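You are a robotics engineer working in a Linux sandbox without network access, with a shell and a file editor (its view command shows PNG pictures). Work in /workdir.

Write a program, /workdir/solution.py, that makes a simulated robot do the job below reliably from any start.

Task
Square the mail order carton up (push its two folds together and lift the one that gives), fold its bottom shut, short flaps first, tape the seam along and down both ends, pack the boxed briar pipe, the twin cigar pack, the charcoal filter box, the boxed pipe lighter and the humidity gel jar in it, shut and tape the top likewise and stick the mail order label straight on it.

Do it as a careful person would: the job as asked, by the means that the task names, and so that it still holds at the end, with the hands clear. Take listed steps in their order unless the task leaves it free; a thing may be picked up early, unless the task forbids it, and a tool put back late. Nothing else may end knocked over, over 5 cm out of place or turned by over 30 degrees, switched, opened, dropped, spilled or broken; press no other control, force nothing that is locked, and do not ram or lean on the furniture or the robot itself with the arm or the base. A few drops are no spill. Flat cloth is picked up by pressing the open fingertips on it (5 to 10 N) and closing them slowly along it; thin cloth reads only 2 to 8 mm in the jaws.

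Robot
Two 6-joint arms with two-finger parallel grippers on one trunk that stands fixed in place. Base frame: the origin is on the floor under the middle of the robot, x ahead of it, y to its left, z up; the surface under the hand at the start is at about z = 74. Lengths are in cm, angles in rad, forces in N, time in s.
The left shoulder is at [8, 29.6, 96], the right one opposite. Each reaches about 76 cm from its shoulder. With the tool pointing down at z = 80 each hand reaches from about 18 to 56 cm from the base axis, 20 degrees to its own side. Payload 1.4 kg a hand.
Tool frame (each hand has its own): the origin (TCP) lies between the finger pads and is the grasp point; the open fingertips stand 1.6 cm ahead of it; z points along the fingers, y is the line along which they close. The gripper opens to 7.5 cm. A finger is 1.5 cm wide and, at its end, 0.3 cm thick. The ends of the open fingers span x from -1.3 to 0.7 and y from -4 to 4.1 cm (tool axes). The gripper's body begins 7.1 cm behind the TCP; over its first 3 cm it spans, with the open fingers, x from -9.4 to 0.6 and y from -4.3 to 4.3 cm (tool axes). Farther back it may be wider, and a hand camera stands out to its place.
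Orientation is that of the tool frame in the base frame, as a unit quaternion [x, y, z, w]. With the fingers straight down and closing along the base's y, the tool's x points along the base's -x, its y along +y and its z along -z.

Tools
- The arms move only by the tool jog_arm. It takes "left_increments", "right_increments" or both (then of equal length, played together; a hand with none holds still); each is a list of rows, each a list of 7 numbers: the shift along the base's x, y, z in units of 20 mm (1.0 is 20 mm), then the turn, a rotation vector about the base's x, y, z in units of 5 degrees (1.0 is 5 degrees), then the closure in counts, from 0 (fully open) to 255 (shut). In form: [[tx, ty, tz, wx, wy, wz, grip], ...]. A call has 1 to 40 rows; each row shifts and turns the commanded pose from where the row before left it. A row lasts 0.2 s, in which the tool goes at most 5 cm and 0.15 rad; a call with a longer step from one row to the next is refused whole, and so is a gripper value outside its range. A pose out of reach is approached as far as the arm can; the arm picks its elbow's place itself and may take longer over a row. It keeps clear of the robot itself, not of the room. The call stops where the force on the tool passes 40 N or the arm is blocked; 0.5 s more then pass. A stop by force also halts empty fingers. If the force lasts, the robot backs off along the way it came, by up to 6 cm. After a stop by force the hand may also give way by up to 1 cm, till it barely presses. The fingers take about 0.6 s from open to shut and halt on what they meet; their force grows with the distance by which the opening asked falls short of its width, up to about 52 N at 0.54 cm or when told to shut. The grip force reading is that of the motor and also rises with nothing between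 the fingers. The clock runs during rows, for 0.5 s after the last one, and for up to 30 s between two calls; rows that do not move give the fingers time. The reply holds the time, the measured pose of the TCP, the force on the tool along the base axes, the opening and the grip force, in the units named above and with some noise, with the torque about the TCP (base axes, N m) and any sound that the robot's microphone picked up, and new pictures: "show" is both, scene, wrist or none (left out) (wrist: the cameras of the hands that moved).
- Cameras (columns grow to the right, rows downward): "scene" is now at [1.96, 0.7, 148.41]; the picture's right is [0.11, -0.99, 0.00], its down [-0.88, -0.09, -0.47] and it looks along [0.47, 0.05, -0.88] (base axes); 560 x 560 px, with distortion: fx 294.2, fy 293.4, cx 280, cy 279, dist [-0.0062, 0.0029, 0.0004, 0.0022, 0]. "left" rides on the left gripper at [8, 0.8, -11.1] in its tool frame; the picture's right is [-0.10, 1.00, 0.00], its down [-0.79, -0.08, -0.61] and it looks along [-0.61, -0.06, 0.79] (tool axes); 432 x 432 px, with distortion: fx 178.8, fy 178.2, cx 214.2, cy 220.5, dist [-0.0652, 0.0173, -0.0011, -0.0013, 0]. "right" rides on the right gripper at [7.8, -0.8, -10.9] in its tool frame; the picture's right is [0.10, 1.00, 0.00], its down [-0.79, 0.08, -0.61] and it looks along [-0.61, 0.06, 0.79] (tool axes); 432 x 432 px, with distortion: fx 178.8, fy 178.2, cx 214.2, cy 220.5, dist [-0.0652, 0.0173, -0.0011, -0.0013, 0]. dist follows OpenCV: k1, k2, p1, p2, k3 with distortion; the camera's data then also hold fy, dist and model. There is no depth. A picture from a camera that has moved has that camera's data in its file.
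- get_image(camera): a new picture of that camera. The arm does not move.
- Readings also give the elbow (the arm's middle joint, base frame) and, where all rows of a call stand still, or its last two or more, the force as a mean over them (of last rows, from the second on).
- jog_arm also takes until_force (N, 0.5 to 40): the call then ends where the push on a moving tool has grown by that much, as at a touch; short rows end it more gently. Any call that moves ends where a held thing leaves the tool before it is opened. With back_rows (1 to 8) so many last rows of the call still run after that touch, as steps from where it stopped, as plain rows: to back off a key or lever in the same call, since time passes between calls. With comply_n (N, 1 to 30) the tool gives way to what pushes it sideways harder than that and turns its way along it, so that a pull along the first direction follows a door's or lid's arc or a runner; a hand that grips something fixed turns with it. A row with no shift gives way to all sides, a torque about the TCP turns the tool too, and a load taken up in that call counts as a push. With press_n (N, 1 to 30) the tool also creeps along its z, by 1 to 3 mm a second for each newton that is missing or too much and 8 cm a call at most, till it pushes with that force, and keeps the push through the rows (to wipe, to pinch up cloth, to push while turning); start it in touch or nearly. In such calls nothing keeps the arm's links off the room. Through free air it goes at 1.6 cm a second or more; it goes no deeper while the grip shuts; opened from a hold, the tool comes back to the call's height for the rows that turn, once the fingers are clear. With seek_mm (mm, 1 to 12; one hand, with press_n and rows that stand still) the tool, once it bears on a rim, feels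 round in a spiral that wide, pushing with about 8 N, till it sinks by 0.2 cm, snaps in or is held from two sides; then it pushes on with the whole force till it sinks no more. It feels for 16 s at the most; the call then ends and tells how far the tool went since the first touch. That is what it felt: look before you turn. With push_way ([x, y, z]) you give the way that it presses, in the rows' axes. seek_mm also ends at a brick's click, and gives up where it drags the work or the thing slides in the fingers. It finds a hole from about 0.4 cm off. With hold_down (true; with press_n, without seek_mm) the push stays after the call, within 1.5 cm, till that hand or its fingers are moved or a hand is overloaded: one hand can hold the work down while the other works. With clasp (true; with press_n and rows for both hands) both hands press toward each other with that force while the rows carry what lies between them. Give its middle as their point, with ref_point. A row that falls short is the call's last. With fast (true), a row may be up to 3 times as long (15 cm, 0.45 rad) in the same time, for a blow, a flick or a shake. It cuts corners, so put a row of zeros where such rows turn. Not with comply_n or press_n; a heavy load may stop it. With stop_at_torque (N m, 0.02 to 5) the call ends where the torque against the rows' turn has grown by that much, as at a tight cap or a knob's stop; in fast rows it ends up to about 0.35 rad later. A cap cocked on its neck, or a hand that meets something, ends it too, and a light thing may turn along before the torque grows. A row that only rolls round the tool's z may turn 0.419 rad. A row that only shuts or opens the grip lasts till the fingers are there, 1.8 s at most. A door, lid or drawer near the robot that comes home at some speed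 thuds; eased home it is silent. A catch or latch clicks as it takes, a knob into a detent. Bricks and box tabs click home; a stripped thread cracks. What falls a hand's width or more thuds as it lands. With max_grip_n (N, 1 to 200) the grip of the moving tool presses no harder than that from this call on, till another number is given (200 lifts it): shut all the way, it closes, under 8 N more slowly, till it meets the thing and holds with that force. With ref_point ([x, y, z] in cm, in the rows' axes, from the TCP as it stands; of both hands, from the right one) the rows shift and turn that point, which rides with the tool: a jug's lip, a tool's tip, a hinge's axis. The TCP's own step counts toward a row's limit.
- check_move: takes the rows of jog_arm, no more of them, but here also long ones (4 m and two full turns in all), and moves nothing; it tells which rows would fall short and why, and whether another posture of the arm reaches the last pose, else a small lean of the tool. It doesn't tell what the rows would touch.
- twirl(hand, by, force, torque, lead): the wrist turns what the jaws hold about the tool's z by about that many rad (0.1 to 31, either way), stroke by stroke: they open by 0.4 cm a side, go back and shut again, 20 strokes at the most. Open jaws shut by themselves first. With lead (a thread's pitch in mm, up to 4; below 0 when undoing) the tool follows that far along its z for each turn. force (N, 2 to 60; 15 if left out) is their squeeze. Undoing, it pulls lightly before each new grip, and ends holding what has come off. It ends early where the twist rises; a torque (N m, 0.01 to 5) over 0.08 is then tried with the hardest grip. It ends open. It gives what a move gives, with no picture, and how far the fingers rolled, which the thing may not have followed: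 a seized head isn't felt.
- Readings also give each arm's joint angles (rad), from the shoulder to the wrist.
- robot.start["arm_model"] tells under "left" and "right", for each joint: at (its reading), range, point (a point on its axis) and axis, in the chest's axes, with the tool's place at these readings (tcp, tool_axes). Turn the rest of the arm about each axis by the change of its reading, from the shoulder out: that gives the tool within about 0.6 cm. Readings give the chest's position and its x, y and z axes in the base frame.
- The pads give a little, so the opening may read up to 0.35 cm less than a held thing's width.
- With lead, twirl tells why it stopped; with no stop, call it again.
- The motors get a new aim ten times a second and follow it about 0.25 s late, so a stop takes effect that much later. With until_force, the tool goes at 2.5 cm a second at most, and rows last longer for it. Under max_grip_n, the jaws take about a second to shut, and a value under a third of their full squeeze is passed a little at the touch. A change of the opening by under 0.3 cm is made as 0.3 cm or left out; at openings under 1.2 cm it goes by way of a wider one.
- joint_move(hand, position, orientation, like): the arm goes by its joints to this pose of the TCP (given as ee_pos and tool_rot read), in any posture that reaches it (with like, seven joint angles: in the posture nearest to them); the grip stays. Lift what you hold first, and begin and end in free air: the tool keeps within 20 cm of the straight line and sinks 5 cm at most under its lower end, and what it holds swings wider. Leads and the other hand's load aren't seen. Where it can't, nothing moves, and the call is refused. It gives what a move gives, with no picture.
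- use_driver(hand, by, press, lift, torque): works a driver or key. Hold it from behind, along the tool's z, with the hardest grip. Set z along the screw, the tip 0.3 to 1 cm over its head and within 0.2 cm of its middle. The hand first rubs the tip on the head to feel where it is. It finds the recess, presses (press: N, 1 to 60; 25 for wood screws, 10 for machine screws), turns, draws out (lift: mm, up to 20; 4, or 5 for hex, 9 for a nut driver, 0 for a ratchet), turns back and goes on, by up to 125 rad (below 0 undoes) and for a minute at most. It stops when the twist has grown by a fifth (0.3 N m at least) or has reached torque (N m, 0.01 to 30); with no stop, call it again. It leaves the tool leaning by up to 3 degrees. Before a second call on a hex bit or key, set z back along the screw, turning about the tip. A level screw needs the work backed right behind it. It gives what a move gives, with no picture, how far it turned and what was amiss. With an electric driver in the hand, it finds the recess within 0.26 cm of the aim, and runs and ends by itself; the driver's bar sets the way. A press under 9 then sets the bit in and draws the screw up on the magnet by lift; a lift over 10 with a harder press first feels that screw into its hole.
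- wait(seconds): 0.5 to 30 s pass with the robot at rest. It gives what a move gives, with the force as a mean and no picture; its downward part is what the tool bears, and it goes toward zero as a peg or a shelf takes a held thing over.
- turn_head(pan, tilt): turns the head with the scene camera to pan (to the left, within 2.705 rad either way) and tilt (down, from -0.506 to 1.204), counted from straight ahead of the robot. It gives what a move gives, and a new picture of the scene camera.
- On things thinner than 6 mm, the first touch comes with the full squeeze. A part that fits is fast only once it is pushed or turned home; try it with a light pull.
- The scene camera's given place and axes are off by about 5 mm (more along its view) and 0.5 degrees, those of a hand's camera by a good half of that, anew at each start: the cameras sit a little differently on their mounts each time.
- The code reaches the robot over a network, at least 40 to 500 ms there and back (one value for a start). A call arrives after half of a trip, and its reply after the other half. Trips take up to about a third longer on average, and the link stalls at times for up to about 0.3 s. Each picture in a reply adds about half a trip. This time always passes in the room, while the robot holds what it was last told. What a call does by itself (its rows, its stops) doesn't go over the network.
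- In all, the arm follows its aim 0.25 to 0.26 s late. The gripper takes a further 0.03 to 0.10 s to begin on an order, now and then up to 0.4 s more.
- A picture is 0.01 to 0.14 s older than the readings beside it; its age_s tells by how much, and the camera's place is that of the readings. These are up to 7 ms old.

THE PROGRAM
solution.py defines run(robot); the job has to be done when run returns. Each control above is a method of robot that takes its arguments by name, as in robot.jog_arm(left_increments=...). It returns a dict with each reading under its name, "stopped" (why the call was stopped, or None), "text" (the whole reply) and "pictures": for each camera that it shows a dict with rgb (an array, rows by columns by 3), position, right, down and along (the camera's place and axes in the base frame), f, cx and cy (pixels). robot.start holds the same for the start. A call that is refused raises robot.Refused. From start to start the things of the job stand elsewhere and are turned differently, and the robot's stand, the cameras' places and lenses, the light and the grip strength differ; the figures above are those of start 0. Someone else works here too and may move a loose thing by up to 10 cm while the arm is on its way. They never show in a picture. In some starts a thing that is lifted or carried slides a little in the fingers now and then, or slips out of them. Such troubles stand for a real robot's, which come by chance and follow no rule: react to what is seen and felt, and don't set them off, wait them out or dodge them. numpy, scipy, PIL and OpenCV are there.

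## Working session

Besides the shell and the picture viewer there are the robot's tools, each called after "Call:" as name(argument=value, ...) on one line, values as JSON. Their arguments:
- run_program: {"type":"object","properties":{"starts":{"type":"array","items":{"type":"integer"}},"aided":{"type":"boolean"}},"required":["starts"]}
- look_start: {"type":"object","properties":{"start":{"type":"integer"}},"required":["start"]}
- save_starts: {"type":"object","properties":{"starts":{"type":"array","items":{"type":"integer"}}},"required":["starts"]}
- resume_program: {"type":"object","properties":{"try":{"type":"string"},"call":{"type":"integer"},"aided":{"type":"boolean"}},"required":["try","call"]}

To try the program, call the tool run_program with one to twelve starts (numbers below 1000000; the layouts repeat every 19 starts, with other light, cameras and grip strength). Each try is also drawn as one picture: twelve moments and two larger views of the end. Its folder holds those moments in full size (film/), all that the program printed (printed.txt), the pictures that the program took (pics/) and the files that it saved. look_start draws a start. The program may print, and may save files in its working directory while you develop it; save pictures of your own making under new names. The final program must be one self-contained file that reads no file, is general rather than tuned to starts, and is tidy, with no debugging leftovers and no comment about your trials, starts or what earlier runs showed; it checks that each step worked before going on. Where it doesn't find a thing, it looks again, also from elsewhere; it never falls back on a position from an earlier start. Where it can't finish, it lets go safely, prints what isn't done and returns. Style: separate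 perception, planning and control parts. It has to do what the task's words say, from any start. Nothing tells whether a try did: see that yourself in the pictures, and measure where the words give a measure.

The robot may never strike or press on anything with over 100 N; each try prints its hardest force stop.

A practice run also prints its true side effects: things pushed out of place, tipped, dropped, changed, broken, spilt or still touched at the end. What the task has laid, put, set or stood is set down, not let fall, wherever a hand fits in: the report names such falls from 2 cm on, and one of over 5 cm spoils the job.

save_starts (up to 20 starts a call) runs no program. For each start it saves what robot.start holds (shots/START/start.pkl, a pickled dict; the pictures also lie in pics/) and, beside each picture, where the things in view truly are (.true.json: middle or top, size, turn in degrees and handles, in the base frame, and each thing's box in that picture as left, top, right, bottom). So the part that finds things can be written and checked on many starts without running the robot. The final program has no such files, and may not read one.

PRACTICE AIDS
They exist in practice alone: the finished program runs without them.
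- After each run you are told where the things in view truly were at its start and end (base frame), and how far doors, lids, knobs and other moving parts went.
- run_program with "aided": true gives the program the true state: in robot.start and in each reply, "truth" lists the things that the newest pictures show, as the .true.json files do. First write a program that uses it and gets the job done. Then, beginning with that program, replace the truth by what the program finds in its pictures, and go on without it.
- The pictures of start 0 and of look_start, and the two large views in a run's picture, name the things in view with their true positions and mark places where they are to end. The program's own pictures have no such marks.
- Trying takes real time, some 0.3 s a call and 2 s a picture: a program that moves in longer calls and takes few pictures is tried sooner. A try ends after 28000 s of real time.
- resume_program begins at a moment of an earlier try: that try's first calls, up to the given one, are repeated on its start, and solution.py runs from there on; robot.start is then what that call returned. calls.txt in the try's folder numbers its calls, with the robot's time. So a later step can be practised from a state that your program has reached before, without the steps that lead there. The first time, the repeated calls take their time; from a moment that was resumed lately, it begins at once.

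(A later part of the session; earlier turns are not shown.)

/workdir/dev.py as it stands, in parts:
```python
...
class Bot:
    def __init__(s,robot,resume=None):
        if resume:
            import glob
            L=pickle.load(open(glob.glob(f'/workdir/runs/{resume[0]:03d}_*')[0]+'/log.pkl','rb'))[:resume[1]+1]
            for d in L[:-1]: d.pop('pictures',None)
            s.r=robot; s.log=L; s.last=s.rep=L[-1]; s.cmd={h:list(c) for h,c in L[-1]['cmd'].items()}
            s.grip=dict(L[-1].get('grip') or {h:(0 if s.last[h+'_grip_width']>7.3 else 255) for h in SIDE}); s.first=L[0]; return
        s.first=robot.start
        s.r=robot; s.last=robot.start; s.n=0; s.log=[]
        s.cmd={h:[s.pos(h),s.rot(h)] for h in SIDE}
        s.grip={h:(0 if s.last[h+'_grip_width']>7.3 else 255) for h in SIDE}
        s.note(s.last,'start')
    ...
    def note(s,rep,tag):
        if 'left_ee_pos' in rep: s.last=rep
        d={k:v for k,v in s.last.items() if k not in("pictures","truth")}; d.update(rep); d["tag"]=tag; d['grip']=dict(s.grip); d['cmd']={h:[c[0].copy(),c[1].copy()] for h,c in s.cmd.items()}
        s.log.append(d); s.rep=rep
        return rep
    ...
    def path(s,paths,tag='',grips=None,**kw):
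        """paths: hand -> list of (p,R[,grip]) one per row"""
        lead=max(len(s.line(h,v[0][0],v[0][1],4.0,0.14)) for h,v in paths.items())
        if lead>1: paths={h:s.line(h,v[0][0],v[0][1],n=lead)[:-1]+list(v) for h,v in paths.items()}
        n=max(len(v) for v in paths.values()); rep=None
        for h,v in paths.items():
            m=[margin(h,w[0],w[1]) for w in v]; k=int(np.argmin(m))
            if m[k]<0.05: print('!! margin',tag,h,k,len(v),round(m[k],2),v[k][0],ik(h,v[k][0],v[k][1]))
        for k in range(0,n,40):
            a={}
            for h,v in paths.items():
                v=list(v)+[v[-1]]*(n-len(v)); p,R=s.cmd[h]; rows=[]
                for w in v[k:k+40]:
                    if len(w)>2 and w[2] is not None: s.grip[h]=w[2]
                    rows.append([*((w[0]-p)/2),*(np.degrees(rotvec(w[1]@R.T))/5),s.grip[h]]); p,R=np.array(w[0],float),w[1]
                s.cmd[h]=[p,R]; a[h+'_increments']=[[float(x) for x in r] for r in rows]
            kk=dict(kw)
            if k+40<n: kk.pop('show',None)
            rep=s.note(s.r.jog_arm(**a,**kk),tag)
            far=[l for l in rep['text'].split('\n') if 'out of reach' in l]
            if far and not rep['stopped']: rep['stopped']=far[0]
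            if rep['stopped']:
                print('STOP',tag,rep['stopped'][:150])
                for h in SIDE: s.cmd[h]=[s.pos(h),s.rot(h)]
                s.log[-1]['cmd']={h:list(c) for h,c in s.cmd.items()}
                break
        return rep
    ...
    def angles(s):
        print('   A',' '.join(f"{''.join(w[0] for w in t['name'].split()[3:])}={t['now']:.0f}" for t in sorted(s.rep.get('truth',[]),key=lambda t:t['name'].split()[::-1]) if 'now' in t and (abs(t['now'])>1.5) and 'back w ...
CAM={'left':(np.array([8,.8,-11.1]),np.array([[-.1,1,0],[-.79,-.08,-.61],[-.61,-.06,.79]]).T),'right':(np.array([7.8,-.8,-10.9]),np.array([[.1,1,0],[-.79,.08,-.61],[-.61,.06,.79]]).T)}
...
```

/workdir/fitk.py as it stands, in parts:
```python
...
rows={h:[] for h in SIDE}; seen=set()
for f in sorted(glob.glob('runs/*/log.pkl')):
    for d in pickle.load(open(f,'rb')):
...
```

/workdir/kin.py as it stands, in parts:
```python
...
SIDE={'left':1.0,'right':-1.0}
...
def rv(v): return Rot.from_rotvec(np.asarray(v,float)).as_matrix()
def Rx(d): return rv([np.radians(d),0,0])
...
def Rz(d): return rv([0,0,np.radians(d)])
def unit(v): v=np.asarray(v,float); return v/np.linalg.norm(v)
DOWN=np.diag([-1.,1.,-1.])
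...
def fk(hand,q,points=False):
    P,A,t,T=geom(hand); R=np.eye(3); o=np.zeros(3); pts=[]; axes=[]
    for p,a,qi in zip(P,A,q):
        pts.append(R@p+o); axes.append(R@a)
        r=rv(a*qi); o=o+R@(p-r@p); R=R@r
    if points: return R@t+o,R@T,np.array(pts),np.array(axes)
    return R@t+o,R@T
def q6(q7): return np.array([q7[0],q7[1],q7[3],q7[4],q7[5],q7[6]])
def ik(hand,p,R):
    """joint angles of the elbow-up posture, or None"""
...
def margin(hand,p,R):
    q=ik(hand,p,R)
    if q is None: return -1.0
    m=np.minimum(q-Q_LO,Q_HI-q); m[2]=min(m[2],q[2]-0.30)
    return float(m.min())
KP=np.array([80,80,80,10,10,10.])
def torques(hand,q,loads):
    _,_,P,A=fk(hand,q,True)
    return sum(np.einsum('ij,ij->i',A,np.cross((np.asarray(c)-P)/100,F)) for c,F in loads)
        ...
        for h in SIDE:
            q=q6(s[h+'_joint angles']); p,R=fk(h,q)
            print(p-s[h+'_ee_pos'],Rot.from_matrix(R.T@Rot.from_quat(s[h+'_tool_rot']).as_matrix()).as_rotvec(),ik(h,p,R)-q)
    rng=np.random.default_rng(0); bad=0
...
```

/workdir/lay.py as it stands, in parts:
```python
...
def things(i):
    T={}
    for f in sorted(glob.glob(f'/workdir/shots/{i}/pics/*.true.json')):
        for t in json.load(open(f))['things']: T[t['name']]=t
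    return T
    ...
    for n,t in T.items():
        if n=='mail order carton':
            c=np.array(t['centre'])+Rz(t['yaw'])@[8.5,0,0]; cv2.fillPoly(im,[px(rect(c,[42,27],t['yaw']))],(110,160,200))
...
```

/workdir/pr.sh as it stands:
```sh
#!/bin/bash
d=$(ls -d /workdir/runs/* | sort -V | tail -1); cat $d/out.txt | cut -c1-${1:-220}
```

View /workdir/v/a.png

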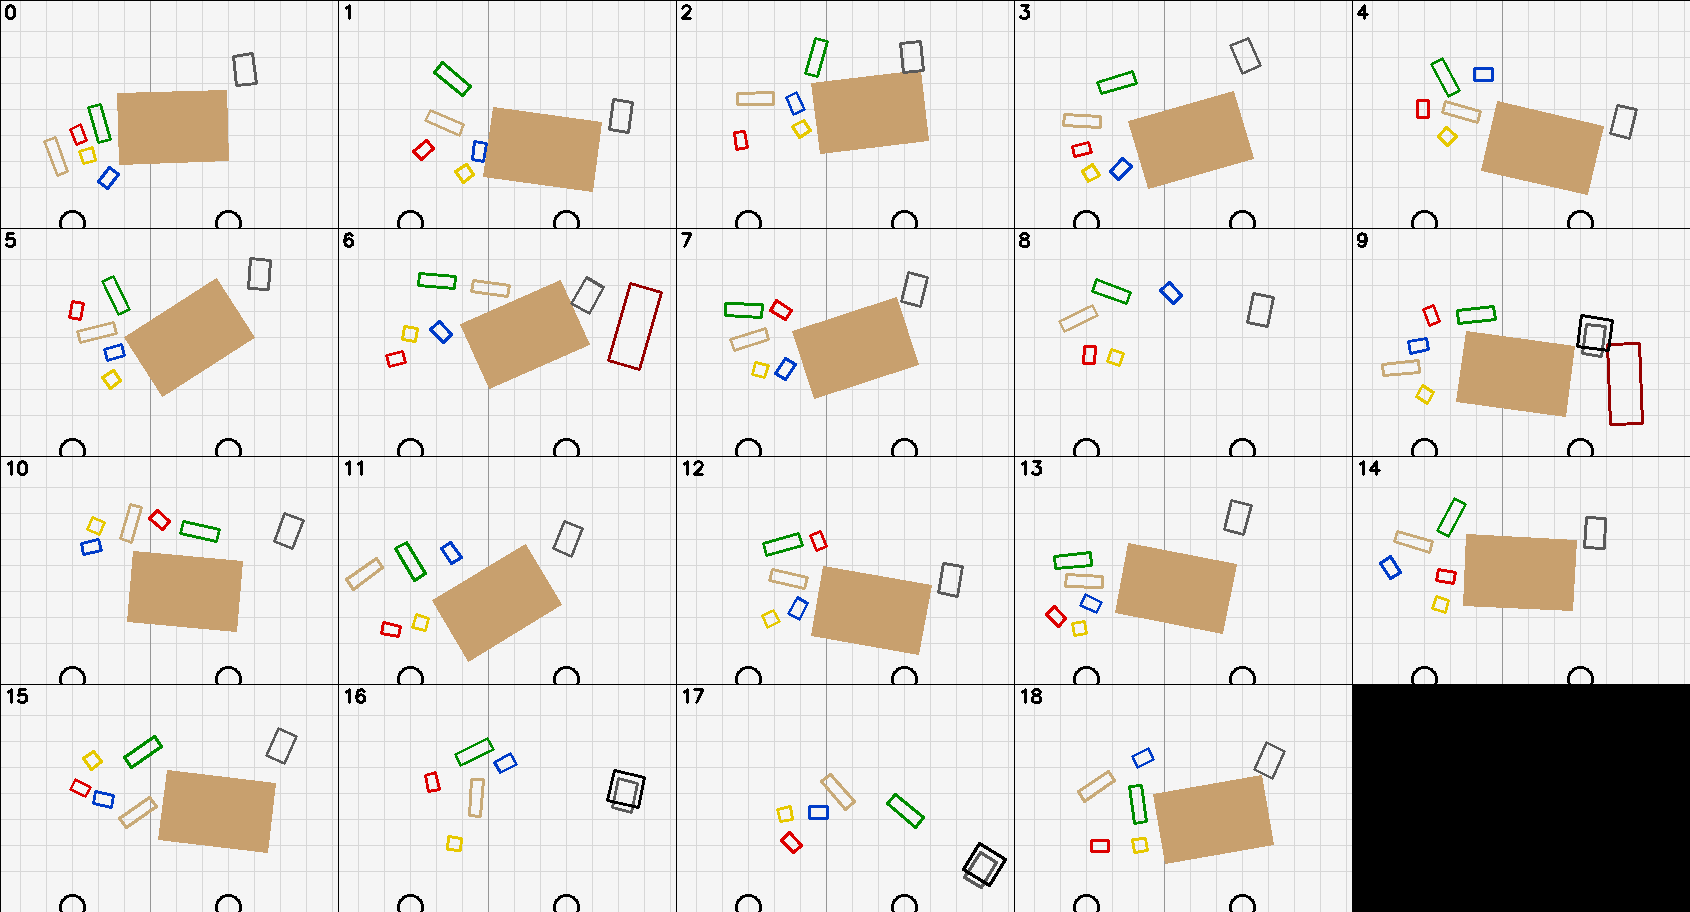

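```bash
cd /workdir; cat > dv.py <<'E'
"""dev control layer: aims with force feed-forward"""
import numpy as np, pickle, os, glob, builtins, copy
from kin import *
np.set_printoptions(precision=1,suppress=True,linewidth=170)
Z=np.array([0,0,1.]); X=np.array([1.,0,0]); Y=np.array([0,1.,0]); TIP=np.array([0,0,1.6]); O3=np.zeros(3)
def rotvec(R): return Rot.from_matrix(R).as_rotvec()
def sind(a): return np.sin(np.radians(a))
def cosd(a): return np.cos(np.radians(a))
def frame(z,x):
    z=unit(z); x=unit(np.asarray(x,float)-z*(z@x)); return np.c_[x,np.cross(z,x),z]
_out=open('out.txt','w') if '/runs/' in os.getcwd() else None
DRY=_out is None
def print(*a,**k):
    if not DRY: builtins.print(*a,file=_out,flush=True)
    elif a and str(a[0]).startswith(('!!','>>')): builtins.print(*a)
class Aim:
    """tool point ref (tool frame) at p, orientation R, pushing on the world with F there"""
    def __init__(s,p,R,F=O3,g=None,ref=TIP,M=O3): s.p=np.array(p,float); s.R=R; s.F=np.array(F,float); s.g=g; s.ref=np.array(ref,float); s.M=np.array(M,float)
    def but(s,**k):
        a=copy.copy(s)
        for n,v in k.items(): setattr(a,n,np.array(v,float) if n in('p','F','ref','M') else v)
        return a
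    def by(s,d): return s.but(p=s.p+d)
    def at(s,ref):
        d=s.R@(np.asarray(ref)-s.ref); return s.but(p=s.p+d,ref=ref,M=s.M-np.cross(d/100,s.F))
    def mix(s,o,k):
        s=s.at(o.ref); return Aim(s.p+(o.p-s.p)*k,rv(rotvec(o.R@s.R.T)*k)@s.R,s.F+(o.F-s.F)*k,o.g if k>0 else s.g,o.ref,s.M+(o.M-s.M)*k)
    @property
    def tcp(s): return s.p-s.R@s.ref
class Bot:
    def __init__(s,robot,resume=None):
        s.r=robot; s.mem={}; s.load={h:None for h in SIDE}
        if resume:
            L=pickle.load(open(glob.glob(f'/workdir/runs/{resume[0]:03d}_*')[0]+'/log.pkl','rb'))[:resume[1]+1]
            for d in L[:-1]: d.pop('pictures',None)
            s.log=L; s.last=s.rep=L[-1]; s.__dict__.update(copy.deepcopy(L[-1]['state'])); return
        s.last=robot.start; s.log=[]; s.T={}
        s.cmd={h:[s.pos(h),s.rot(h)] for h in SIDE}; s.grip={h:0 for h in SIDE}
        s.aim={h:Aim(s.pos(h),s.rot(h),ref=O3) for h in SIDE}
        s.note(s.last,'start')
    def pos(s,h): return np.array(s.last[h+'_ee_pos'],float)
    def rot(s,h): return Rot.from_quat(s.last[h+'_tool_rot']).as_matrix()
    def tip(s,h,ref=TIP): return s.pos(h)+s.rot(h)@ref
    def q(s,h): return q6(s.last[h+'_joint angles'])
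    def state(s): return copy.deepcopy(dict(cmd=s.cmd,grip=s.grip,aim=s.aim,load=s.load,mem=s.mem,T=s.T))
    def note(s,rep,tag):
        if 'left_ee_pos' in rep: s.last=rep
        for t in rep.get('truth',[]): s.T[t['name'].replace('mail order ','').replace('carton ','')]=t
        d={k:v for k,v in s.last.items() if k not in("pictures","truth")}; d.update(rep); d["tag"]=tag; d['state']=s.state(); d['cmd']=d['state']['cmd']
        s.log.append(d); s.rep=rep; return rep
    def save(s):
        if not DRY: pickle.dump(s.log,open('log.pkl','wb'))
    def push(s,h):
        """force that the hand exerts at its ref point, from the joints' give"""
        q=s.q(h); qc=ik(h,*s.cmd[h])
        if qc is None: return O3
        tau=(q-qc)*KP; c=s.tip(h,s.aim[h].ref)
        if s.load[h]: tau=tau-torques(h,q,[(s.tip(h,s.load[h][1]),-s.load[h][0]*Z)])
        J=np.array([torques(h,q,[(c,e)]) for e in np.eye(3)]).T; W=1/np.array([.6,.8,.8,.15,.12,.1])
        return -np.linalg.lstsq(J*W[:,None],tau*W,rcond=None)[0]
    def show(s,h,tag=''):
        a=s.aim[h]; p=s.tip(h,a.ref)
        print(f"#{len(s.log)-1} {tag:8s} t={s.last['clock']:.0f} {h[0]}",p,'err',p-a.p,'r',np.degrees(rotvec(s.rot(h)@a.R.T)).round(),'push',s.push(h).round(),'w',s.last[h+'_grip_width'],(s.last['stopped'] or '')[:50])
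    def command(s,h,a):
        q=ik(h,a.tcp,a.R)
        if q is None: return a.tcp,a.R
        loads=[(a.p,-a.F)]
        if s.load[h]: loads.append((a.tcp+a.R@s.load[h][1],-s.load[h][0]*Z))
        A=fk(h,q,True)[3]
        return fk(h,q-(torques(h,q,loads)-A@a.M)/KP)
    def move(s,left=None,right=None,v=15,w=35,tag='',hold=0,quiet=False,**kw):
        """each hand: an Aim or a list of Aims (way points, passed together); v cm/s, w deg/s"""
        ways={h:(a if isinstance(a,list) else [a]) for h,a in(('left',left),('right',right)) if a is not None}
        n=max(map(len,ways.values())); rows={h:[] for h in ways}; cur=dict(s.aim); g=dict(s.grip)
        for k in range(n):
            nxt={h:wy[min(k,len(wy)-1)] for h,wy in ways.items()}; m=1
            for h,a in nxt.items():
                c0,c1=s.command(h,cur[h]),s.command(h,a)
                m=max(m,np.linalg.norm(cur[h].at(a.ref).p-a.p)/(v*.2),np.degrees(np.linalg.norm(rotvec(a.R@cur[h].R.T)))/(w*.2),np.linalg.norm(c1[0]-c0[0])/min(4,v*.2),np.linalg.norm(rotvec(c1[1]@c0[1].T))/.12)
            m=int(np.ceil(m-1e-6))
            for h,a in nxt.items():
                if a.g is not None: g[h]=a.g
                rows[h]+=[cur[h].mix(a,(j+1)/m).but(g=g[h]) for j in range(m)]; cur[h]=a
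        for h in rows: rows[h]+=[rows[h][-1]]*hold
        cmds={h:[s.command(h,a) for a in r] for h,r in rows.items()}
        for h,c in cmds.items():
            m=[min(margin(h,*x),margin(h,a.tcp,a.R)) for x,a in zip(c,rows[h])]; k=int(np.argmin(m))
            if m[k]<0.06:
                q=ik(h,*c[k]); print('!! margin',tag,h,k,len(c),round(m[k],2),c[k][0],None if q is None else list(map(float,q.round(2))))
        N=len(next(iter(rows.values())))
        for k in range(0,N,40):
            a={}
            for h in rows:
                p,R=s.cmd[h]; out=[]
                for (p1,R1),am in zip(cmds[h][k:k+40],rows[h][k:k+40]):
                    out.append([float(x) for x in(*((p1-p)/2),*(np.degrees(rotvec(R1@R.T))/5),am.g)]); p,R=p1,R1
                    if DRY and (np.linalg.norm(out[-1][:3])>2.5 or np.linalg.norm(out[-1][3:6])>1.71): print('!! long row',tag,h,np.array(out[-1]))
                s.cmd[h]=[p,R]; s.aim[h]=am.but(g=None); s.grip[h]=am.g; a[h+'_increments']=out
            kk=dict(kw)
            if k+40<N: kk.pop('show',None)
            rep=s.r.jog_arm(**a,**kk)
            far=[l for l in rep['text'].split('\n') if 'out of reach' in l]
            if far and not rep['stopped']: rep['stopped']=far[0]
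            if rep['stopped']:
                print('STOP',tag,rep['stopped'][:150]); s.last=rep
                for h in rows: s.cmd[h]=[s.pos(h),s.rot(h)]; s.aim[h]=Aim(s.pos(h),s.rot(h),ref=O3).at(s.aim[h].ref)
            s.note(rep,tag)
            if rep['stopped']: break
        if not quiet:
            for h in rows: s.show(h,tag)
        return rep
    def pic(s,cam,tag=''): return s.note(s.r.get_image(camera=cam),tag)
    def wait(s,t): return s.note(s.r.wait(seconds=t),'wait')
    def angles(s):
        tr=s.rep.get('truth',[]); T={t['name']:t for t in tr}
        print('   A',' '.join(f"{''.join(w[0] for w in t['name'].split()[3:])}={t['now']:.0f}" for t in sorted(tr,key=lambda t:t['name'].split()[::-1]) if 'now' in t and (abs(t['now'])>1.5) and 'back wall' not in t['name']),
              [(t['centre'],t['yaw'],t['tilt']) for t in tr if t['name']=='mail order carton'],[(t['top'],t['yaw']) for t in tr if t['name'].endswith('inside')])
def main(f,resume=None):
    def run(robot):
        b=Bot(robot,resume); robot_bot.append(b)
        try: f(b)
        except Exception:
            import traceback; builtins.print(traceback.format_exc()[-700:])
        b.save()
    return run
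robot_bot=[]
E
cat > dry.py <<'E'
"""dry run of solution.py on a robot that is always where it is aimed: prints reach problems"""
import sys,pickle,numpy as np
sys.path.insert(0,'/workdir')
import dv
from kin import *
class Fake:
    class Refused(Exception): pass
    def __init__(s,start): s.start=start; s.t=0
    def rep(s,**k):
        b=dv.robot_bot[-1]; d=dict(b.last); d['stopped']=None; d['text']=''; d['pictures']={}; d['truth']=list(b.T.values())
        for h in SIDE:
            p,R=b.aim[h].tcp,b.aim[h].R; d[h+'_ee_pos']=list(p); d[h+'_tool_rot']=list(Rot.from_matrix(R).as_quat()); q=ik(h,p,R)
            if q is not None: d[h+'_joint angles']=[q[0],q[1],0,*q[2:]]
        s.t+=max(len(k.get(h+'_increments',[])) for h in SIDE)*.2+.8+k.get('seconds',0)
        return d
    jog_arm=get_image=wait=turn_head=rep
import solution
F=Fake(pickle.load(open(f'/workdir/shots/{sys.argv[1] if len(sys.argv)>1 else 9}/start.pkl','rb')))
solution.run(F); print('dry ok, time',round(F.t))
E
cat > solution.py <<'E'
import sys; sys.path.insert(0,'/workdir')
from dv import *
def f(b):
    T=b.T['carton']; c=np.array(T['centre']); c[2]=74; F=Rz(T['yaw']+90); u=F@-Y; v=F@X
    RL=F@Rx(-45)@DOWN; RR=F@Rx(35)@DOWN
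    L=Aim(c-14*u+10*Z,RL,g=255); R=Aim(c+31*u+10*Z,RR,g=255)
    b.move(L,R); L=L.by(-9*Z); R=R.by(-9*Z); b.move(L,R,v=10)
    L=L.by(-1*Z).but(F=-3*Z); R=R.by(-1*Z).but(F=-3*Z); b.move(L,R,v=3,tag='table')
    zl,zr=b.tip('left')[2]-74,b.tip('right')[2]-74
    L=Aim(c-12.5*u+zl*Z,RL,-2*Z); R=Aim(c+29.5*u+zr*Z,RR,-1*Z)
    b.move(L,R,v=3,tag='folds'); b.angles()
    P=16
    b.move(L.but(F=P*u-2*Z),R.but(F=-P*u),v=5,tag='push',show='scene'); b.angles()
    for h in (3,6,9):
        d=unit(42*u+h*Z); s=42-np.sqrt(42**2-h*h)
        b.move(L.by(s*u).but(F=P*d-(2+P*d[2])*Z*0-4*Z),R.by(h*Z).but(F=-P*d),v=3,tag=f'lift{h}',hold=5); b.angles()
    b.pic('scene')
run=main(f)
E
python3 dry.py
```

```text
Traceback (most recent call last):
  File "/workdir/dv.py", line 121, in run
    try: f(b)
         ~^^^
  File "/workdir/solution.py", line 4, in f
    T=b.T['carton']; c=np.array(T['centre']); c[2]=74; F=Rz(T['yaw']+90); u=F@-Y; v=F@X
      ~~~^^^^^^^^^^
KeyError: 'carton'

dry ok, time 0
```

Call:
run_program(starts=[9], aided=true)

```text
start 9: the program ran to its end; ended at 19 s after 9 calls; force stops 0; side effects: wc carton is still touched; wc carton left is still touched; wc carton right is still touched; picture: runs/017_start9/film.png
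truly, at the start (base frame, cm): mail order carton middle [37.0, 3.4, 74.2], turned -98.0 degrees; boxed briar pipe middle [58.5, 10.2, 75.9], turned -84.0 degrees; mail order carton inside top [32.6, 4.0, 82.8], turned -98.0 degrees; twin cigar pack middle [38.0, 39.1, 75.3], turned -84.0 degrees; charcoal filter box middle [46.7, 32.5, 75.7], turned 101.0 degrees; boxed pipe lighter middle [58.4, 27.5, 75.4], turned 21.0 degrees; humidity gel jar middle [27.9, 29.9, 75.9], turned -30.0 degrees; mail order label middle [48.9, -35.1, 81.5], turned -98.0 degrees; red tape gun middle [32.0, -47.0, 76.9], turned 2.0 degrees; label feeder middle [51.5, -35.4, 77.7], turned -98.0 degrees; mail order carton right wall middle [34.2, -17.4, 74.5], turned to 2.0 degrees (shut 90.0, open 0.0); mail order carton right bottom flap middle [25.2, -16.2, 74.5], turned to -0.0 degrees (shut 90.0, open 0.0); mail order carton back wall middle [34.7, -13.4, 75.2], turned to 178.0 degrees (shut 90.0, open 0.0); mail order carton back bottom flap middle [25.4, -12.1, 75.2], turned to 0.0 degrees (shut 90.0, open 0.0); mail order carton back top flap middle [44.0, -14.7, 75.2], turned to 0.0 degrees (shut 90.0, open 0.0)
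truly, at the end (base frame, cm): mail order carton middle [36.7, 3.2, 76.6], turned -100.0 degrees; boxed briar pipe middle [58.5, 10.2, 75.9], turned -84.0 degrees; mail order carton inside top [32.6, 5.6, 85.1], turned -100.0 degrees; twin cigar pack middle [38.0, 39.1, 75.3], turned -84.0 degrees; charcoal filter box middle [46.7, 32.5, 75.7], turned 101.0 degrees; boxed pipe lighter middle [58.4, 27.5, 75.4], turned 21.0 degrees; humidity gel jar middle [27.9, 29.9, 75.9], turned -30.0 degrees; mail order label middle [48.9, -35.1, 81.5], turned -98.0 degrees; mail order carton left wall middle [37.4, 7.2, 76.5], turned to 2.0 degrees (shut 90.0, open 0.0); mail order carton right wall middle [33.1, -17.0, 81.0], turned to 2.0 degrees (shut 90.0, open 0.0); mail order carton left top flap middle [46.3, 5.6, 76.5], turned to 0.0 degrees (shut 90.0, open 0.0); mail order carton left bottom flap middle [28.5, 8.8, 76.5], turned to 0.0 degrees (shut 90.0, open 0.0); mail order carton right bottom flap middle [24.3, -15.5, 81.0], turned to -0.0 degrees (shut 90.0, open 0.0); mail order carton back wall middle [33.8, -13.0, 80.9], turned to 178.0 degrees (shut 90.0, open 0.0); mail order carton front top flap middle [45.9, 1.6, 76.6], turned to 0.0 degrees (shut 90.0, open 0.0); mail order carton back top flap middle [43.1, -14.6, 80.9], turned to 0.0 degrees (shut 90.0, open 0.0)
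truly, parts that move: mail order carton right wall turns from 90 (shut) to 0 (open) degrees: 2 at the start, 2 to 2 on the way, 2 at the end; mail order carton right bottom flap turns from 90 (shut) to 0 (open) degrees: -0 at the start, -0 to -0 on the way, -0 at the end; mail order carton back wall turns from 90 (shut) to 0 (open) degrees: 178 at the start, 178 to 178 on the way, 178 at the end; mail order carton back bottom flap turns from 90 (shut) to 0 (open) degrees: 0 at the start, 0 to 0 on the way, 0 at the end; mail order carton back top flap turns from 90 (shut) to 0 (open) degrees: 0 at the start, 0 to 0 on the way, 0 at the end; mail order carton left wall turns from 90 (shut) to 0 (open) degrees: 2 at the start, 2 to 2 on the way, 2 at the end; mail order carton left top flap turns from 90 (shut) to 0 (open) degrees: 0 at the start, 0 to 0 on the way, 0 at the end; mail order carton left bottom flap turns from 90 (shut) to 0 (open) degrees: 0 at the start, 0 to 0 on the way, 0 at the end
```

```bash
cd /workdir; ./pr.sh 170
```

```text
#1          t=4 l [38.9 17.6 84.3] err [-0.1  0.3  0.3] r [ 0. -0.  0.] push [-0. -2. -1.] w 0.0 
#1          t=4 r [ 32.8 -27.5  84.2] err [ 0.2 -0.2  0.2] r [-1. -0. -0.] push [ 0.  2. -2.] w 0.0 
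#2          t=5 l [39.1 17.4 75.3] err [0.2 0.2 0.3] r [ 0. -1.  0.] push [-0. -2. -1.] w 0.0 
#2          t=5 r [ 33.  -27.6  75.1] err [ 0.3 -0.3  0.1] r [-1. -0. -0.] push [ 0.  2. -2.] w 0.0 
#3 table    t=7 l [39.2 17.6 73.8] err [ 0.2  0.3 -0.2] r [ 1. -1. -0.] push [-0. -1. -2.] w 0.0 
#3 table    t=7 r [ 33.1 -27.7  74.4] err [ 0.4 -0.4  0.4] r [-1. -1.  0.] push [ 0.  3. -7.] w 0.0 
#4 folds    t=8 l [39.4 17.1 73.8] err [0.6 1.3 0. ] r [ 2. -1.  1.] push [-1. -5. -5.] w 0.0 
#4 folds    t=8 r [ 33.2 -26.9  74.5] err [ 0.3 -1.1  0.1] r [-2. -0. -1.] push [ 1.  5. -6.] w 0.0 
   A lw=2 rw=2 [([37.0, 3.4, 74.2], -98.0, 0)] [([32.6, 4.0, 82.8], -98.0)]
#5 push     t=10 l [38.7 15.2 74.1] err [-0.1 -0.5  0.3] r [-1.  0. -0.] push [ -2. -14.  -1.] w 0.0 
#5 push     t=10 r [ 32.8 -25.3  74.9] err [-0.1  0.5  0.5] r [1. 0. 0.] push [ 3. 16. -1.] w 0.0 
   A lw=2 rw=2 [([37.1, 3.6, 74.2], -98.0, 0)] [([32.6, 4.2, 82.8], -98.0)]
#6 lift3    t=13 l [38.7 15.2 74.1] err [-0.  -0.5  0.3] r [-1.  0. -0.] push [ -2. -14.  -2.] w 0.0 
#6 lift3    t=13 r [ 32.2 -25.2  77. ] err [-0.7  0.6 -0.5] r [1. 1. 0.] push [ 2. 12.  3.] w 0.0 
   A lw=2 rw=2 [([36.9, 3.6, 74.8], -99.0, 3)] [([32.5, 4.7, 83.4], -99.0)]
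#7 lift6    t=16 l [38.7 15.1 74.1] err [-0.  -0.3  0.3] r [-1. -0. -0.] push [ -2. -15.  -2.] w 0.0 
#7 lift6    t=16 r [ 31.8 -25.   80.2] err [-1.1  0.8 -0.2] r [1. 3. 1.] push [ 3. 12.  2.] w 0.0 
   A lw=2 rw=2 [([36.7, 3.5, 75.7], -100.0, 7)] [([32.5, 5.4, 84.3], -100.0)]
#8 lift9    t=19 l [38.7 14.6 74.2] err [ 0.1 -0.2  0.3] r [-1. -0. -0.] push [ -2. -15.  -1.] w 0.0 
#8 lift9    t=19 r [ 31.7 -24.9  83.1] err [-1.2  0.9 -0.4] r [2. 3. 0.] push [ 3. 11.  1.] w 0.0 
   A lw=2 rw=2 [([36.7, 3.2, 76.6], -100.0, 11)] [([32.6, 5.6, 85.1], -100.0)]
```

```bash
cd /workdir; python3 - <<'E'
s=open('dry.py').read()
s=s.replace("solution.run(F)","import lay; F.start['truth']=list(lay.things(int(sys.argv[1]) if len(sys.argv)>1 else 9).values())\nsolution.run(F)")
open('dry.py','w').write(s)
E
cat > solution.py <<'E'
import sys; sys.path.insert(0,'/workdir')
from dv import *
def f(b):
    c=np.array([37,3.4,74]); F=Rz(-8); u=F@-Y; v=F@X
    L,R=b.aim['left'],b.aim['right']; d=unit(42*u+3*Z)
    for P in (19,22,25,28):
        b.move(L.but(F=P*d-4*Z),R.but(F=-P*d+1.5*Z),v=5,tag=f'P{P}',hold=5); b.angles()
        if b.T['left wall']['now']>5: break
    b.pic('scene'); b.wait(2); b.angles(); b.show('left'); b.show('right'); b.pic('left'); b.pic('right')
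run=main(f,(17,6))
E
python3 dry.py
```

```text
dry ok, time 14
```

Call:
resume_program(try="runs/017_start9", call=6, aided=true)

```text
start 9: the program ran to its end; ended at 21 s after 6 calls; force stops 0; side effects: wc carton is still touched; wc carton left is still touched; wc carton right is still touched; picture: runs/018_start9/film.png
truly, at the start (base frame, cm): mail order carton middle [37.0, 3.4, 74.2], turned -98.0 degrees; boxed briar pipe middle [58.5, 10.2, 75.9], turned -84.0 degrees; mail order carton inside top [32.6, 4.0, 82.8], turned -98.0 degrees; twin cigar pack middle [38.0, 39.1, 75.3], turned -84.0 degrees; charcoal filter box middle [46.7, 32.5, 75.7], turned 101.0 degrees; boxed pipe lighter middle [58.4, 27.5, 75.4], turned 21.0 degrees; humidity gel jar middle [27.9, 29.9, 75.9], turned -30.0 degrees; mail order label middle [48.9, -35.1, 81.5], turned -98.0 degrees; red tape gun middle [32.0, -47.0, 76.9], turned 2.0 degrees; label feeder middle [51.5, -35.4, 77.7], turned -98.0 degrees; mail order carton right wall middle [34.2, -17.4, 74.5], turned to 2.0 degrees (shut 90.0, open 0.0); mail order carton right bottom flap middle [25.2, -16.2, 74.5], turned to -0.0 degrees (shut 90.0, open 0.0); mail order carton back wall middle [34.7, -13.4, 75.2], turned to 178.0 degrees (shut 90.0, open 0.0); mail order carton back bottom flap middle [25.4, -12.1, 75.2], turned to 0.0 degrees (shut 90.0, open 0.0); mail order carton back top flap middle [44.0, -14.7, 75.2], turned to 0.0 degrees (shut 90.0, open 0.0)
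truly, at the end (base frame, cm): mail order carton middle [36.8, 3.6, 74.2], turned -99.0 degrees; boxed briar pipe middle [58.5, 10.2, 75.9], turned -84.0 degrees; mail order carton inside top [32.4, 4.3, 82.8], turned -99.0 degrees; twin cigar pack middle [38.0, 39.1, 75.3], turned -84.0 degrees; charcoal filter box middle [46.7, 32.5, 75.7], turned 101.0 degrees; boxed pipe lighter middle [58.4, 27.5, 75.4], turned 21.0 degrees; humidity gel jar middle [27.9, 29.9, 75.9], turned -30.0 degrees; mail order label middle [48.9, -35.1, 81.5], turned -98.0 degrees; mail order carton left wall middle [37.5, 7.7, 76.2], turned to 10.9 degrees (shut 90.0, open 0.0); mail order carton right wall middle [33.3, -17.0, 75.8], turned to 10.9 degrees (shut 90.0, open 0.0); mail order carton left top flap middle [46.3, 6.2, 76.2], turned to -0.0 degrees (shut 90.0, open 0.0); mail order carton right bottom flap middle [24.5, -15.5, 75.8], turned to -0.0 degrees (shut 90.0, open 0.0); mail order carton left bottom flap middle [28.6, 9.2, 76.2], turned to -0.0 degrees (shut 90.0, open 0.0); mail order carton back wall middle [34.0, -12.9, 77.8], turned to 169.1 degrees (shut 90.0, open 0.0); mail order carton back top flap middle [43.3, -14.4, 77.8], turned to -0.0 degrees (shut 90.0, open 0.0); mail order carton back bottom flap middle [24.8, -11.3, 77.8], turned to -0.0 degrees (shut 90.0, open 0.0)
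truly, parts that move: mail order carton right wall turns from 90 (shut) to 0 (open) degrees: 2 at the start, 2 to 10.9 on the way, 10.9 at the end; mail order carton right bottom flap turns from 90 (shut) to 0 (open) degrees: -0 at the start, -0 to -0 on the way, -0 at the end; mail order carton back wall turns from 90 (shut) to 0 (open) degrees: 178 at the start, 169.1 to 178 on the way, 169.1 at the end; mail order carton back bottom flap turns from 90 (shut) to 0 (open) degrees: 0 at the start, 0 to 0 on the way, -0 at the end; mail order carton back top flap turns from 90 (shut) to 0 (open) degrees: 0 at the start, 0 to 0 on the way, -0 at the end; mail order carton left wall turns from 90 (shut) to 0 (open) degrees: 2 at the start, 2 to 10.9 on the way, 10.9 at the end; mail order carton left top flap turns from 90 (shut) to 0 (open) degrees: 0 at the start, 0 to 0 on the way, -0 at the end; mail order carton left bottom flap turns from 90 (shut) to 0 (open) degrees: 0 at the start, 0 to 0 on the way, -0 at the end
```

```bash
cd /workdir; ./pr.sh 170; python3 mont.py last all 3 1 - -3:
```

```text
#7 P19      t=15 l [38.6 15.2 74.1] err [-0.1 -0.5  0.3] r [-1. -0. -0.] push [ -3. -17.  -2.] w 0.0 
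#7 P19      t=15 r [ 32.1 -25.1  77.4] err [-0.8  0.7 -0.1] r [1. 2. 1.] push [ 3. 16.  2.] w 0.0 
   A lw=2 rw=2 [([36.8, 3.6, 74.9], -99.0, 3)] [([32.5, 4.8, 83.5], -99.0)]
#8 P22      t=18 l [38.7 15.1 74.2] err [-0.1 -0.6  0.3] r [-1. -0. -1.] push [ -3. -20.  -2.] w 0.0 
#8 P22      t=18 r [ 31.9 -24.9  77.6] err [-1.   1.   0.2] r [2. 2. 1.] push [ 4. 19.  1.] w 0.0 
   A lw=11 rw=11 [([36.8, 3.6, 74.2], -99.0, 0)] [([32.4, 4.3, 82.8], -99.0)]
   A lw=11 rw=11 [([36.8, 3.6, 74.2], -99.0, 0)] [([32.4, 4.3, 82.8], -99.0)]
#10          t=20 l [38.7 15.1 74.2] err [-0.1 -0.6  0.3] r [-1. -0. -1.] push [ -3. -20.  -2.] w 0.0 
#10          t=20 r [ 31.9 -24.9  77.6] err [-1.   1.   0.2] r [2. 2. 1.] push [ 4. 19.  1.] w 0.0 
(560, 1680, 3)
```

View /workdir/v/a.png

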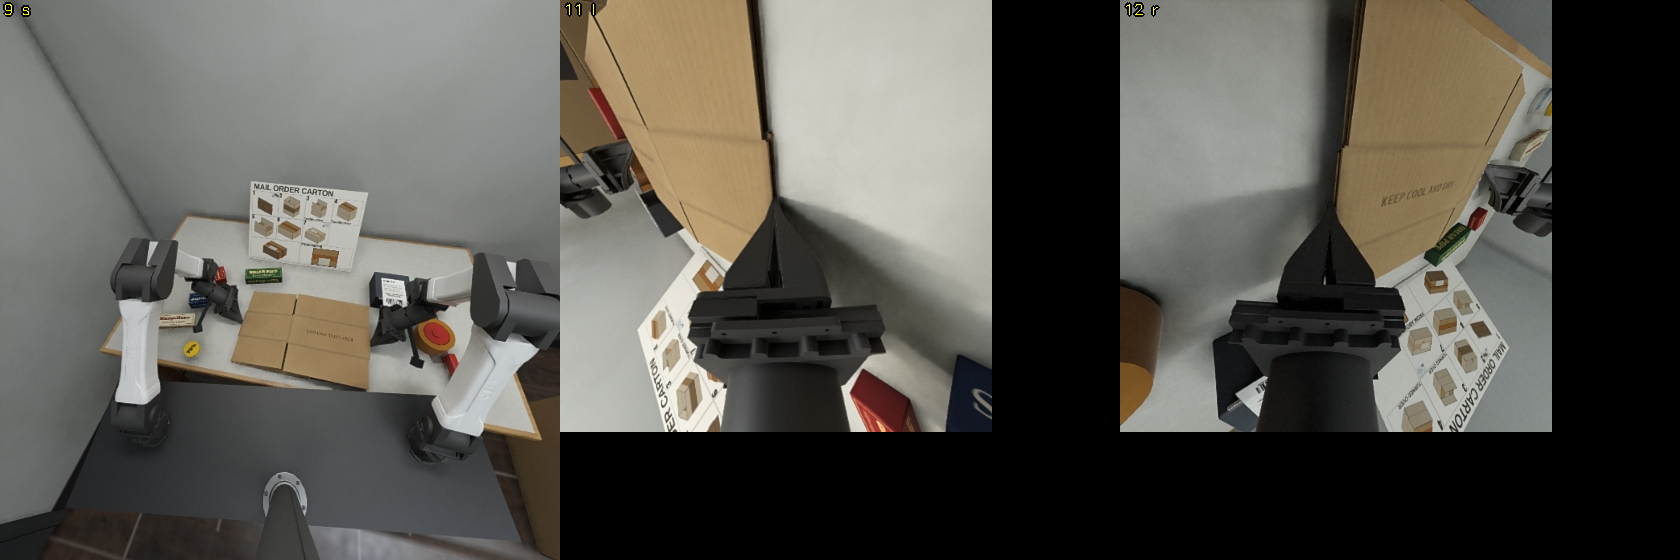

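```bash
cd /workdir
cat > solution.py <<'E'
import sys; sys.path.insert(0,'/workdir')
from dv import *
def f(b):
    c=np.array([37,3.4,74]); F=Rz(-8); u=F@-Y; v=F@X
    L,R=b.aim['left'],b.aim['right']
    def st(th,P,s,r=16.3):
        l=c+(s-12.5)*u; rr=c+(s+12.5)*u+r*(cosd(th)*u+sind(th)*Z)+.5*Z+.3*(sind(th)*u-cosd(th)*Z); d=unit(rr-l)
        return L.but(p=l,F=P*d-(P*d[2]+1.5)*Z),R.but(p=rr,F=-P*d)
    for seg in ([(20,16,0),(30,8,1)],[(40,6,3),(50,5,5),(60,5,7)],[(70,4,9),(80,4,11),(90,3,13)],[(100,3,15),(110,3,17)]):
        S=[st(*a) for a in seg]; b.move([a[0] for a in S],[a[1] for a in S],v=5,tag=f'th{seg[-1][0]}'); b.angles()
    b.pic('scene')
    L=b.aim['left'].but(F=O3); top=c+15*u+17.3*Z
    b.move([L.by(-4*u+2*Z),L.by(-7*u+21*Z),L.but(p=top+3*Z)],v=25,tag='over'); b.angles()
    b.move(L.but(p=top,F=-6*Z),v=5,tag='ontop',show='scene'); b.angles()
    R=b.aim['right'].but(F=O3)
    b.move(right=R.by(8*u+4*Z),tag='leave',show='scene'); b.angles()
run=main(f,(18,8))
E
python3 dry.py
```

```text
dry ok, time 16
```

Call:
resume_program(try="runs/018_start9", call=8, aided=true)

```text
start 9: the program ran to its end; ended at 33 s after 8 calls; force stops 1, the hardest at 40 N; side effects: wc carton left is still touched; picture: runs/019_start9/film.png
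truly, at the start (base frame, cm): mail order carton middle [37.0, 3.4, 74.2], turned -98.0 degrees; boxed briar pipe middle [58.5, 10.2, 75.9], turned -84.0 degrees; mail order carton inside top [32.6, 4.0, 82.8], turned -98.0 degrees; twin cigar pack middle [38.0, 39.1, 75.3], turned -84.0 degrees; charcoal filter box middle [46.7, 32.5, 75.7], turned 101.0 degrees; boxed pipe lighter middle [58.4, 27.5, 75.4], turned 21.0 degrees; humidity gel jar middle [27.9, 29.9, 75.9], turned -30.0 degrees; mail order label middle [48.9, -35.1, 81.5], turned -98.0 degrees; red tape gun middle [32.0, -47.0, 76.9], turned 2.0 degrees; label feeder middle [51.5, -35.4, 77.7], turned -98.0 degrees; mail order carton right wall middle [34.2, -17.4, 74.5], turned to 2.0 degrees (shut 90.0, open 0.0); mail order carton right bottom flap middle [25.2, -16.2, 74.5], turned to -0.0 degrees (shut 90.0, open 0.0); mail order carton back wall middle [34.7, -13.4, 75.2], turned to 178.0 degrees (shut 90.0, open 0.0); mail order carton back bottom flap middle [25.4, -12.1, 75.2], turned to 0.0 degrees (shut 90.0, open 0.0); mail order carton back top flap middle [44.0, -14.7, 75.2], turned to 0.0 degrees (shut 90.0, open 0.0)
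truly, at the end (base frame, cm): mail order carton middle [33.1, -20.2, 78.5], turned -92.0 degrees; boxed briar pipe middle [58.5, 10.2, 75.9], turned -84.0 degrees; mail order carton inside top [28.5, -23.0, 86.6], turned -92.0 degrees; charcoal filter box middle [46.7, 32.5, 75.7], turned 101.0 degrees; boxed pipe lighter middle [58.4, 27.5, 75.4], turned 21.0 degrees; humidity gel jar middle [27.9, 29.9, 75.9], turned -30.0 degrees; mail order label middle [48.9, -35.1, 82.8], turned -98.0 degrees; mail order carton left wall middle [33.6, -8.9, 91.5], turned to 106.7 degrees (shut 90.0, open 0.0); mail order carton back wall middle [33.1, -21.4, 95.8], turned to 73.3 degrees (shut 90.0, open 0.0); mail order carton left top flap middle [42.6, -9.4, 91.5], turned to 0.6 degrees (shut 90.0, open 0.0); mail order carton left bottom flap middle [24.6, -8.5, 91.5], turned to -0.0 degrees (shut 90.0, open 0.0); mail order carton back bottom flap middle [23.7, -21.0, 95.8], turned to -0.0 degrees (shut 90.0, open 0.0); mail order carton right wall middle [32.6, -32.7, 82.8], turned to 106.7 degrees (shut 90.0, open 0.0); mail order carton back top flap middle [42.4, -21.8, 95.8], turned to -0.0 degrees (shut 90.0, open 0.0); mail order carton right bottom flap middle [23.6, -32.3, 82.8], turned to -0.0 degrees (shut 90.0, open 0.0); mail order carton right top flap middle [41.6, -32.9, 82.8], turned to 2.5 degrees (shut 90.0, open 0.0)
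truly, parts that move: mail order carton right wall turns from 90 (shut) to 0 (open) degrees: 2 at the start, 2 to 135 on the way, 106.7 at the end; mail order carton right bottom flap turns from 90 (shut) to 0 (open) degrees: -0 at the start, -0 to -0 on the way, -0 at the end; mail order carton back wall turns from 90 (shut) to 0 (open) degrees: 178 at the start, 45 to 178 on the way, 73.3 at the end; mail order carton back bottom flap turns from 90 (shut) to 0 (open) degrees: 0 at the start, 0 to 0 on the way, -0 at the end; mail order carton back top flap turns from 90 (shut) to 0 (open) degrees: 0 at the start, 0 to 0 on the way, -0 at the end; mail order carton left wall turns from 90 (shut) to 0 (open) degrees: 2 at the start, 2 to 135 on the way, 106.7 at the end; mail order carton left top flap turns from 90 (shut) to 0 (open) degrees: 0 at the start, 0 to 0.6 on the way, 0.6 at the end; mail order carton left bottom flap turns from 90 (shut) to 0 (open) degrees: 0 at the start, 0 to 0 on the way, -0 at the end
```

```bash
cd /workdir; ./pr.sh 170; python3 mont.py last scene 3 1.6 120,170,460,430 -3:
```

```text
#9 th30     t=19 l [38.6 15.  74. ] err [0.  0.2 0. ] r [-0. -0.  0.] push [-1. -9. -3.] w 0.0 
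#9 th30     t=19 r [ 32.6 -24.2  81.8] err [-0.6 -0.1 -0.6] r [-0.  1.  0.] push [1. 7. 1.] w 0.0 
   A lw=26 rw=26 [([36.9, 3.2, 74.2], -99.0, 0)] [([32.5, 3.9, 82.8], -99.0)]
#10 th60     t=22 l [38.9  9.8 74. ] err [1.1 1.  0. ] r [ 1. -2.  1.] push [-2. -9. -4.] w 0.0 
#10 th60     t=22 r [ 32.6 -24.3  87.8] err [-0.5 -0.1 -0.7] r [-0.  1.  0.] push [1. 3. 1.] w 0.0 
   A lw=53 rw=53 [([36.4, -1.8, 74.2], -100.0, 0)] [([32.0, -1.0, 82.9], -100.0)]
#11 th90     t=24 l [38.1  3.7 74.2] err [1.1 0.8 0.2] r [ 2. -2.  1.] push [-2. -7. -3.] w 0.0 
#11 th90     t=24 r [ 33.  -22.3  90.2] err [-0.4 -0.1 -0.6] r [-0.  1. -0.] push [1. 1. 1.] w 0.0 
   A lw=77 rw=77 [([36.1, -8.0, 75.4], -101.0, 5)] [([31.8, -6.4, 84.0], -101.0)]
STOP th110 stopped in row 4 (left hand): the force on the tool passed its limit at 40 N (the readings are from after the stop); the commanded pose is now the mea
#12 th110    t=26 l [38.   1.1 74.3] err [0. 0. 0.] r [0. 0. 0.] push [-0. -0. -0.] w 0.0 stopped in row 4 (left hand): the force on the too
#12 th110    t=26 r [ 33.6 -20.9  89.8] err [0. 0. 0.] r [0. 0. 0.] push [ 0.  0. -0.] w 0.0 stopped in row 4 (left hand): the force on the too
   A lw=95 rw=95 [([36.0, -10.7, 75.7], -101.0, 6)] [([31.7, -8.9, 84.3], -101.0)]
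#14 over     t=29 l [36.6 -8.4 95.7] err [1.7 3.1 1.4] r [ 2. -0.  3.] push [ -1. -14.  -9.] w 0.0 
   A lw=135 rw=135 [([36.1, -14.0, 84.8], -99.0, 59)] [([30.6, -20.7, 89.3], -99.0)]
#15 ontop    t=31 l [36.5 -8.3 95.3] err [1.6 3.2 4. ] r [ 0. -0.  3.] push [ -0. -20. -20.] w 0.0 
   A lw=135 rw=135 [([36.1, -14.0, 84.7], -99.0, 58)] []
#16 leave    t=32 r [ 32.4 -29.   93.7] err [-0.1 -0.1 -0.1] r [-1.  0.  0.] push [0. 0. 1.] w 0.0 
   A lw=109 rw=109 [([33.4, -20.1, 78.9], -94.0, 22)] [([28.8, -23.1, 86.9], -94.0)]
(416, 1632, 3)
```

View /workdir/v/a.png

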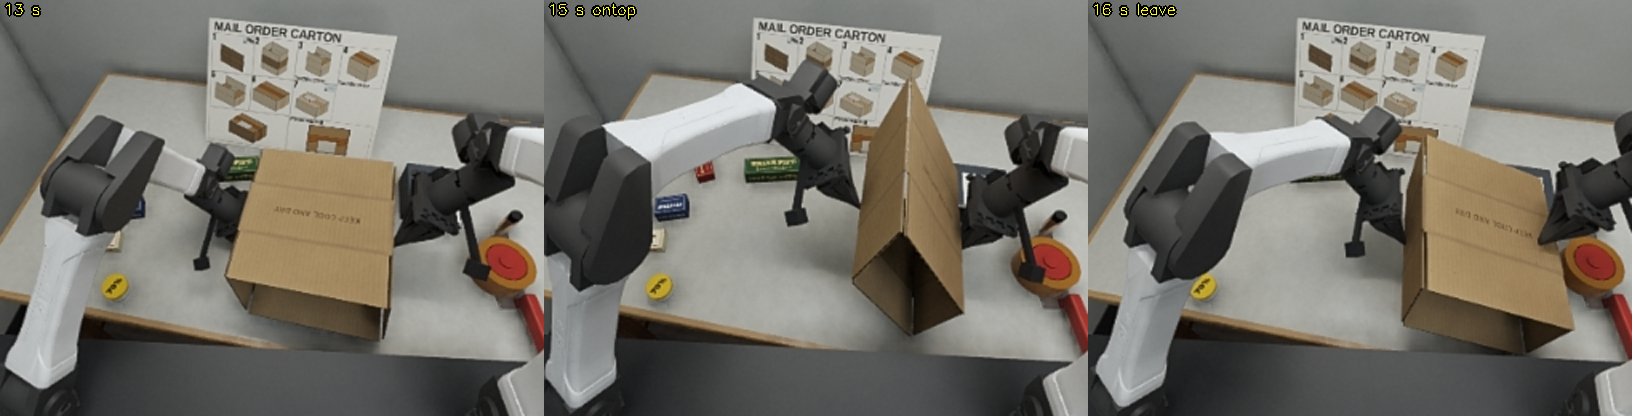

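```bash
cd /workdir; python3 - <<'E'
import pickle
L=pickle.load(open('runs/019_start9/log.pkl','rb'))
for k in (8,9,10,11): print(k,L[k]['left_force'],L[k]['left_moment'],L[k]['left_joint angles'],L[k]['right_force'])
print(L[12]['text'][:900])
E
python3 mont.py last scene 1 3 150,230,400,400 -3:-2
```

```text
8 [2.9, 18.2, 1.7] [0.32, -0.1, -0.15] [0.068, 0.883, 0.0, 1.751, 0.586, 0.771, -0.117] [-1.8, -17.3, -0.2]
9 [0.4, 7.8, 1.4] [0.01, 0.02, -0.04] [0.07, 0.876, 0.0, 1.766, 0.562, 0.782, -0.091] [-1.9, -8.0, -1.3]
10 [3.8, 9.2, 3.4] [0.04, -0.04, -0.03] [0.209, 0.843, 0.0, 1.813, 0.374, 0.813, 0.12] [2.3, -4.1, -1.1]
11 [2.0, 5.4, 5.1] [0.11, 0.04, -0.11] [0.367, 0.836, 0.0, 1.822, 0.227, 0.853, 0.323] [-0.7, -1.5, -1.9]
clock: 25.5
left_ee_pos: [38.12, 2.22, 75.43]
left_tool_rot: [0.05, 0.93, -0.364, -0.007]
left_force: [-2.3, 0.5, 0.8]
left_moment: [0.02, -0.06, 0.01]
left_grip_width: 0.0
left_grip_force: 38.4
left_joint angles: [0.426, 0.846, 0.0, 1.799, 0.185, 0.881, 0.433]
left_elbow: [25.81, 21.0, 113.5]
right_ee_pos: [33.47, -21.78, 91.12]
right_tool_rot: [0.065, 0.954, 0.292, 0.021]
right_force: [0.6, -1.2, 0.8]
right_moment: [0.0, -0.03, -0.01]
right_grip_width: 0.0
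right_grip_force: 38.8
right_joint angles: [-0.052, 0.185, 0.0, 2.018, 0.881, 0.981, 0.101]
right_elbow: [12.9, -30.39, 121.9]
left joints allow a turn about the tool's z of: [2.618, -1.571]
right joints allow a turn about the tool's z of: [2.094, -2.269]
chest position: [0.01, -0.0, 95.98]
chest axes: [[1.0, 0.0, 0.0], [0.0, 1.0, 0.0], [0.0, 0.0, 1.0]]
head pan, tilt: [0.047, 0.932]
stops so far: 1, the hardest at 40 N
stopped in ro
(510, 750, 3)
```

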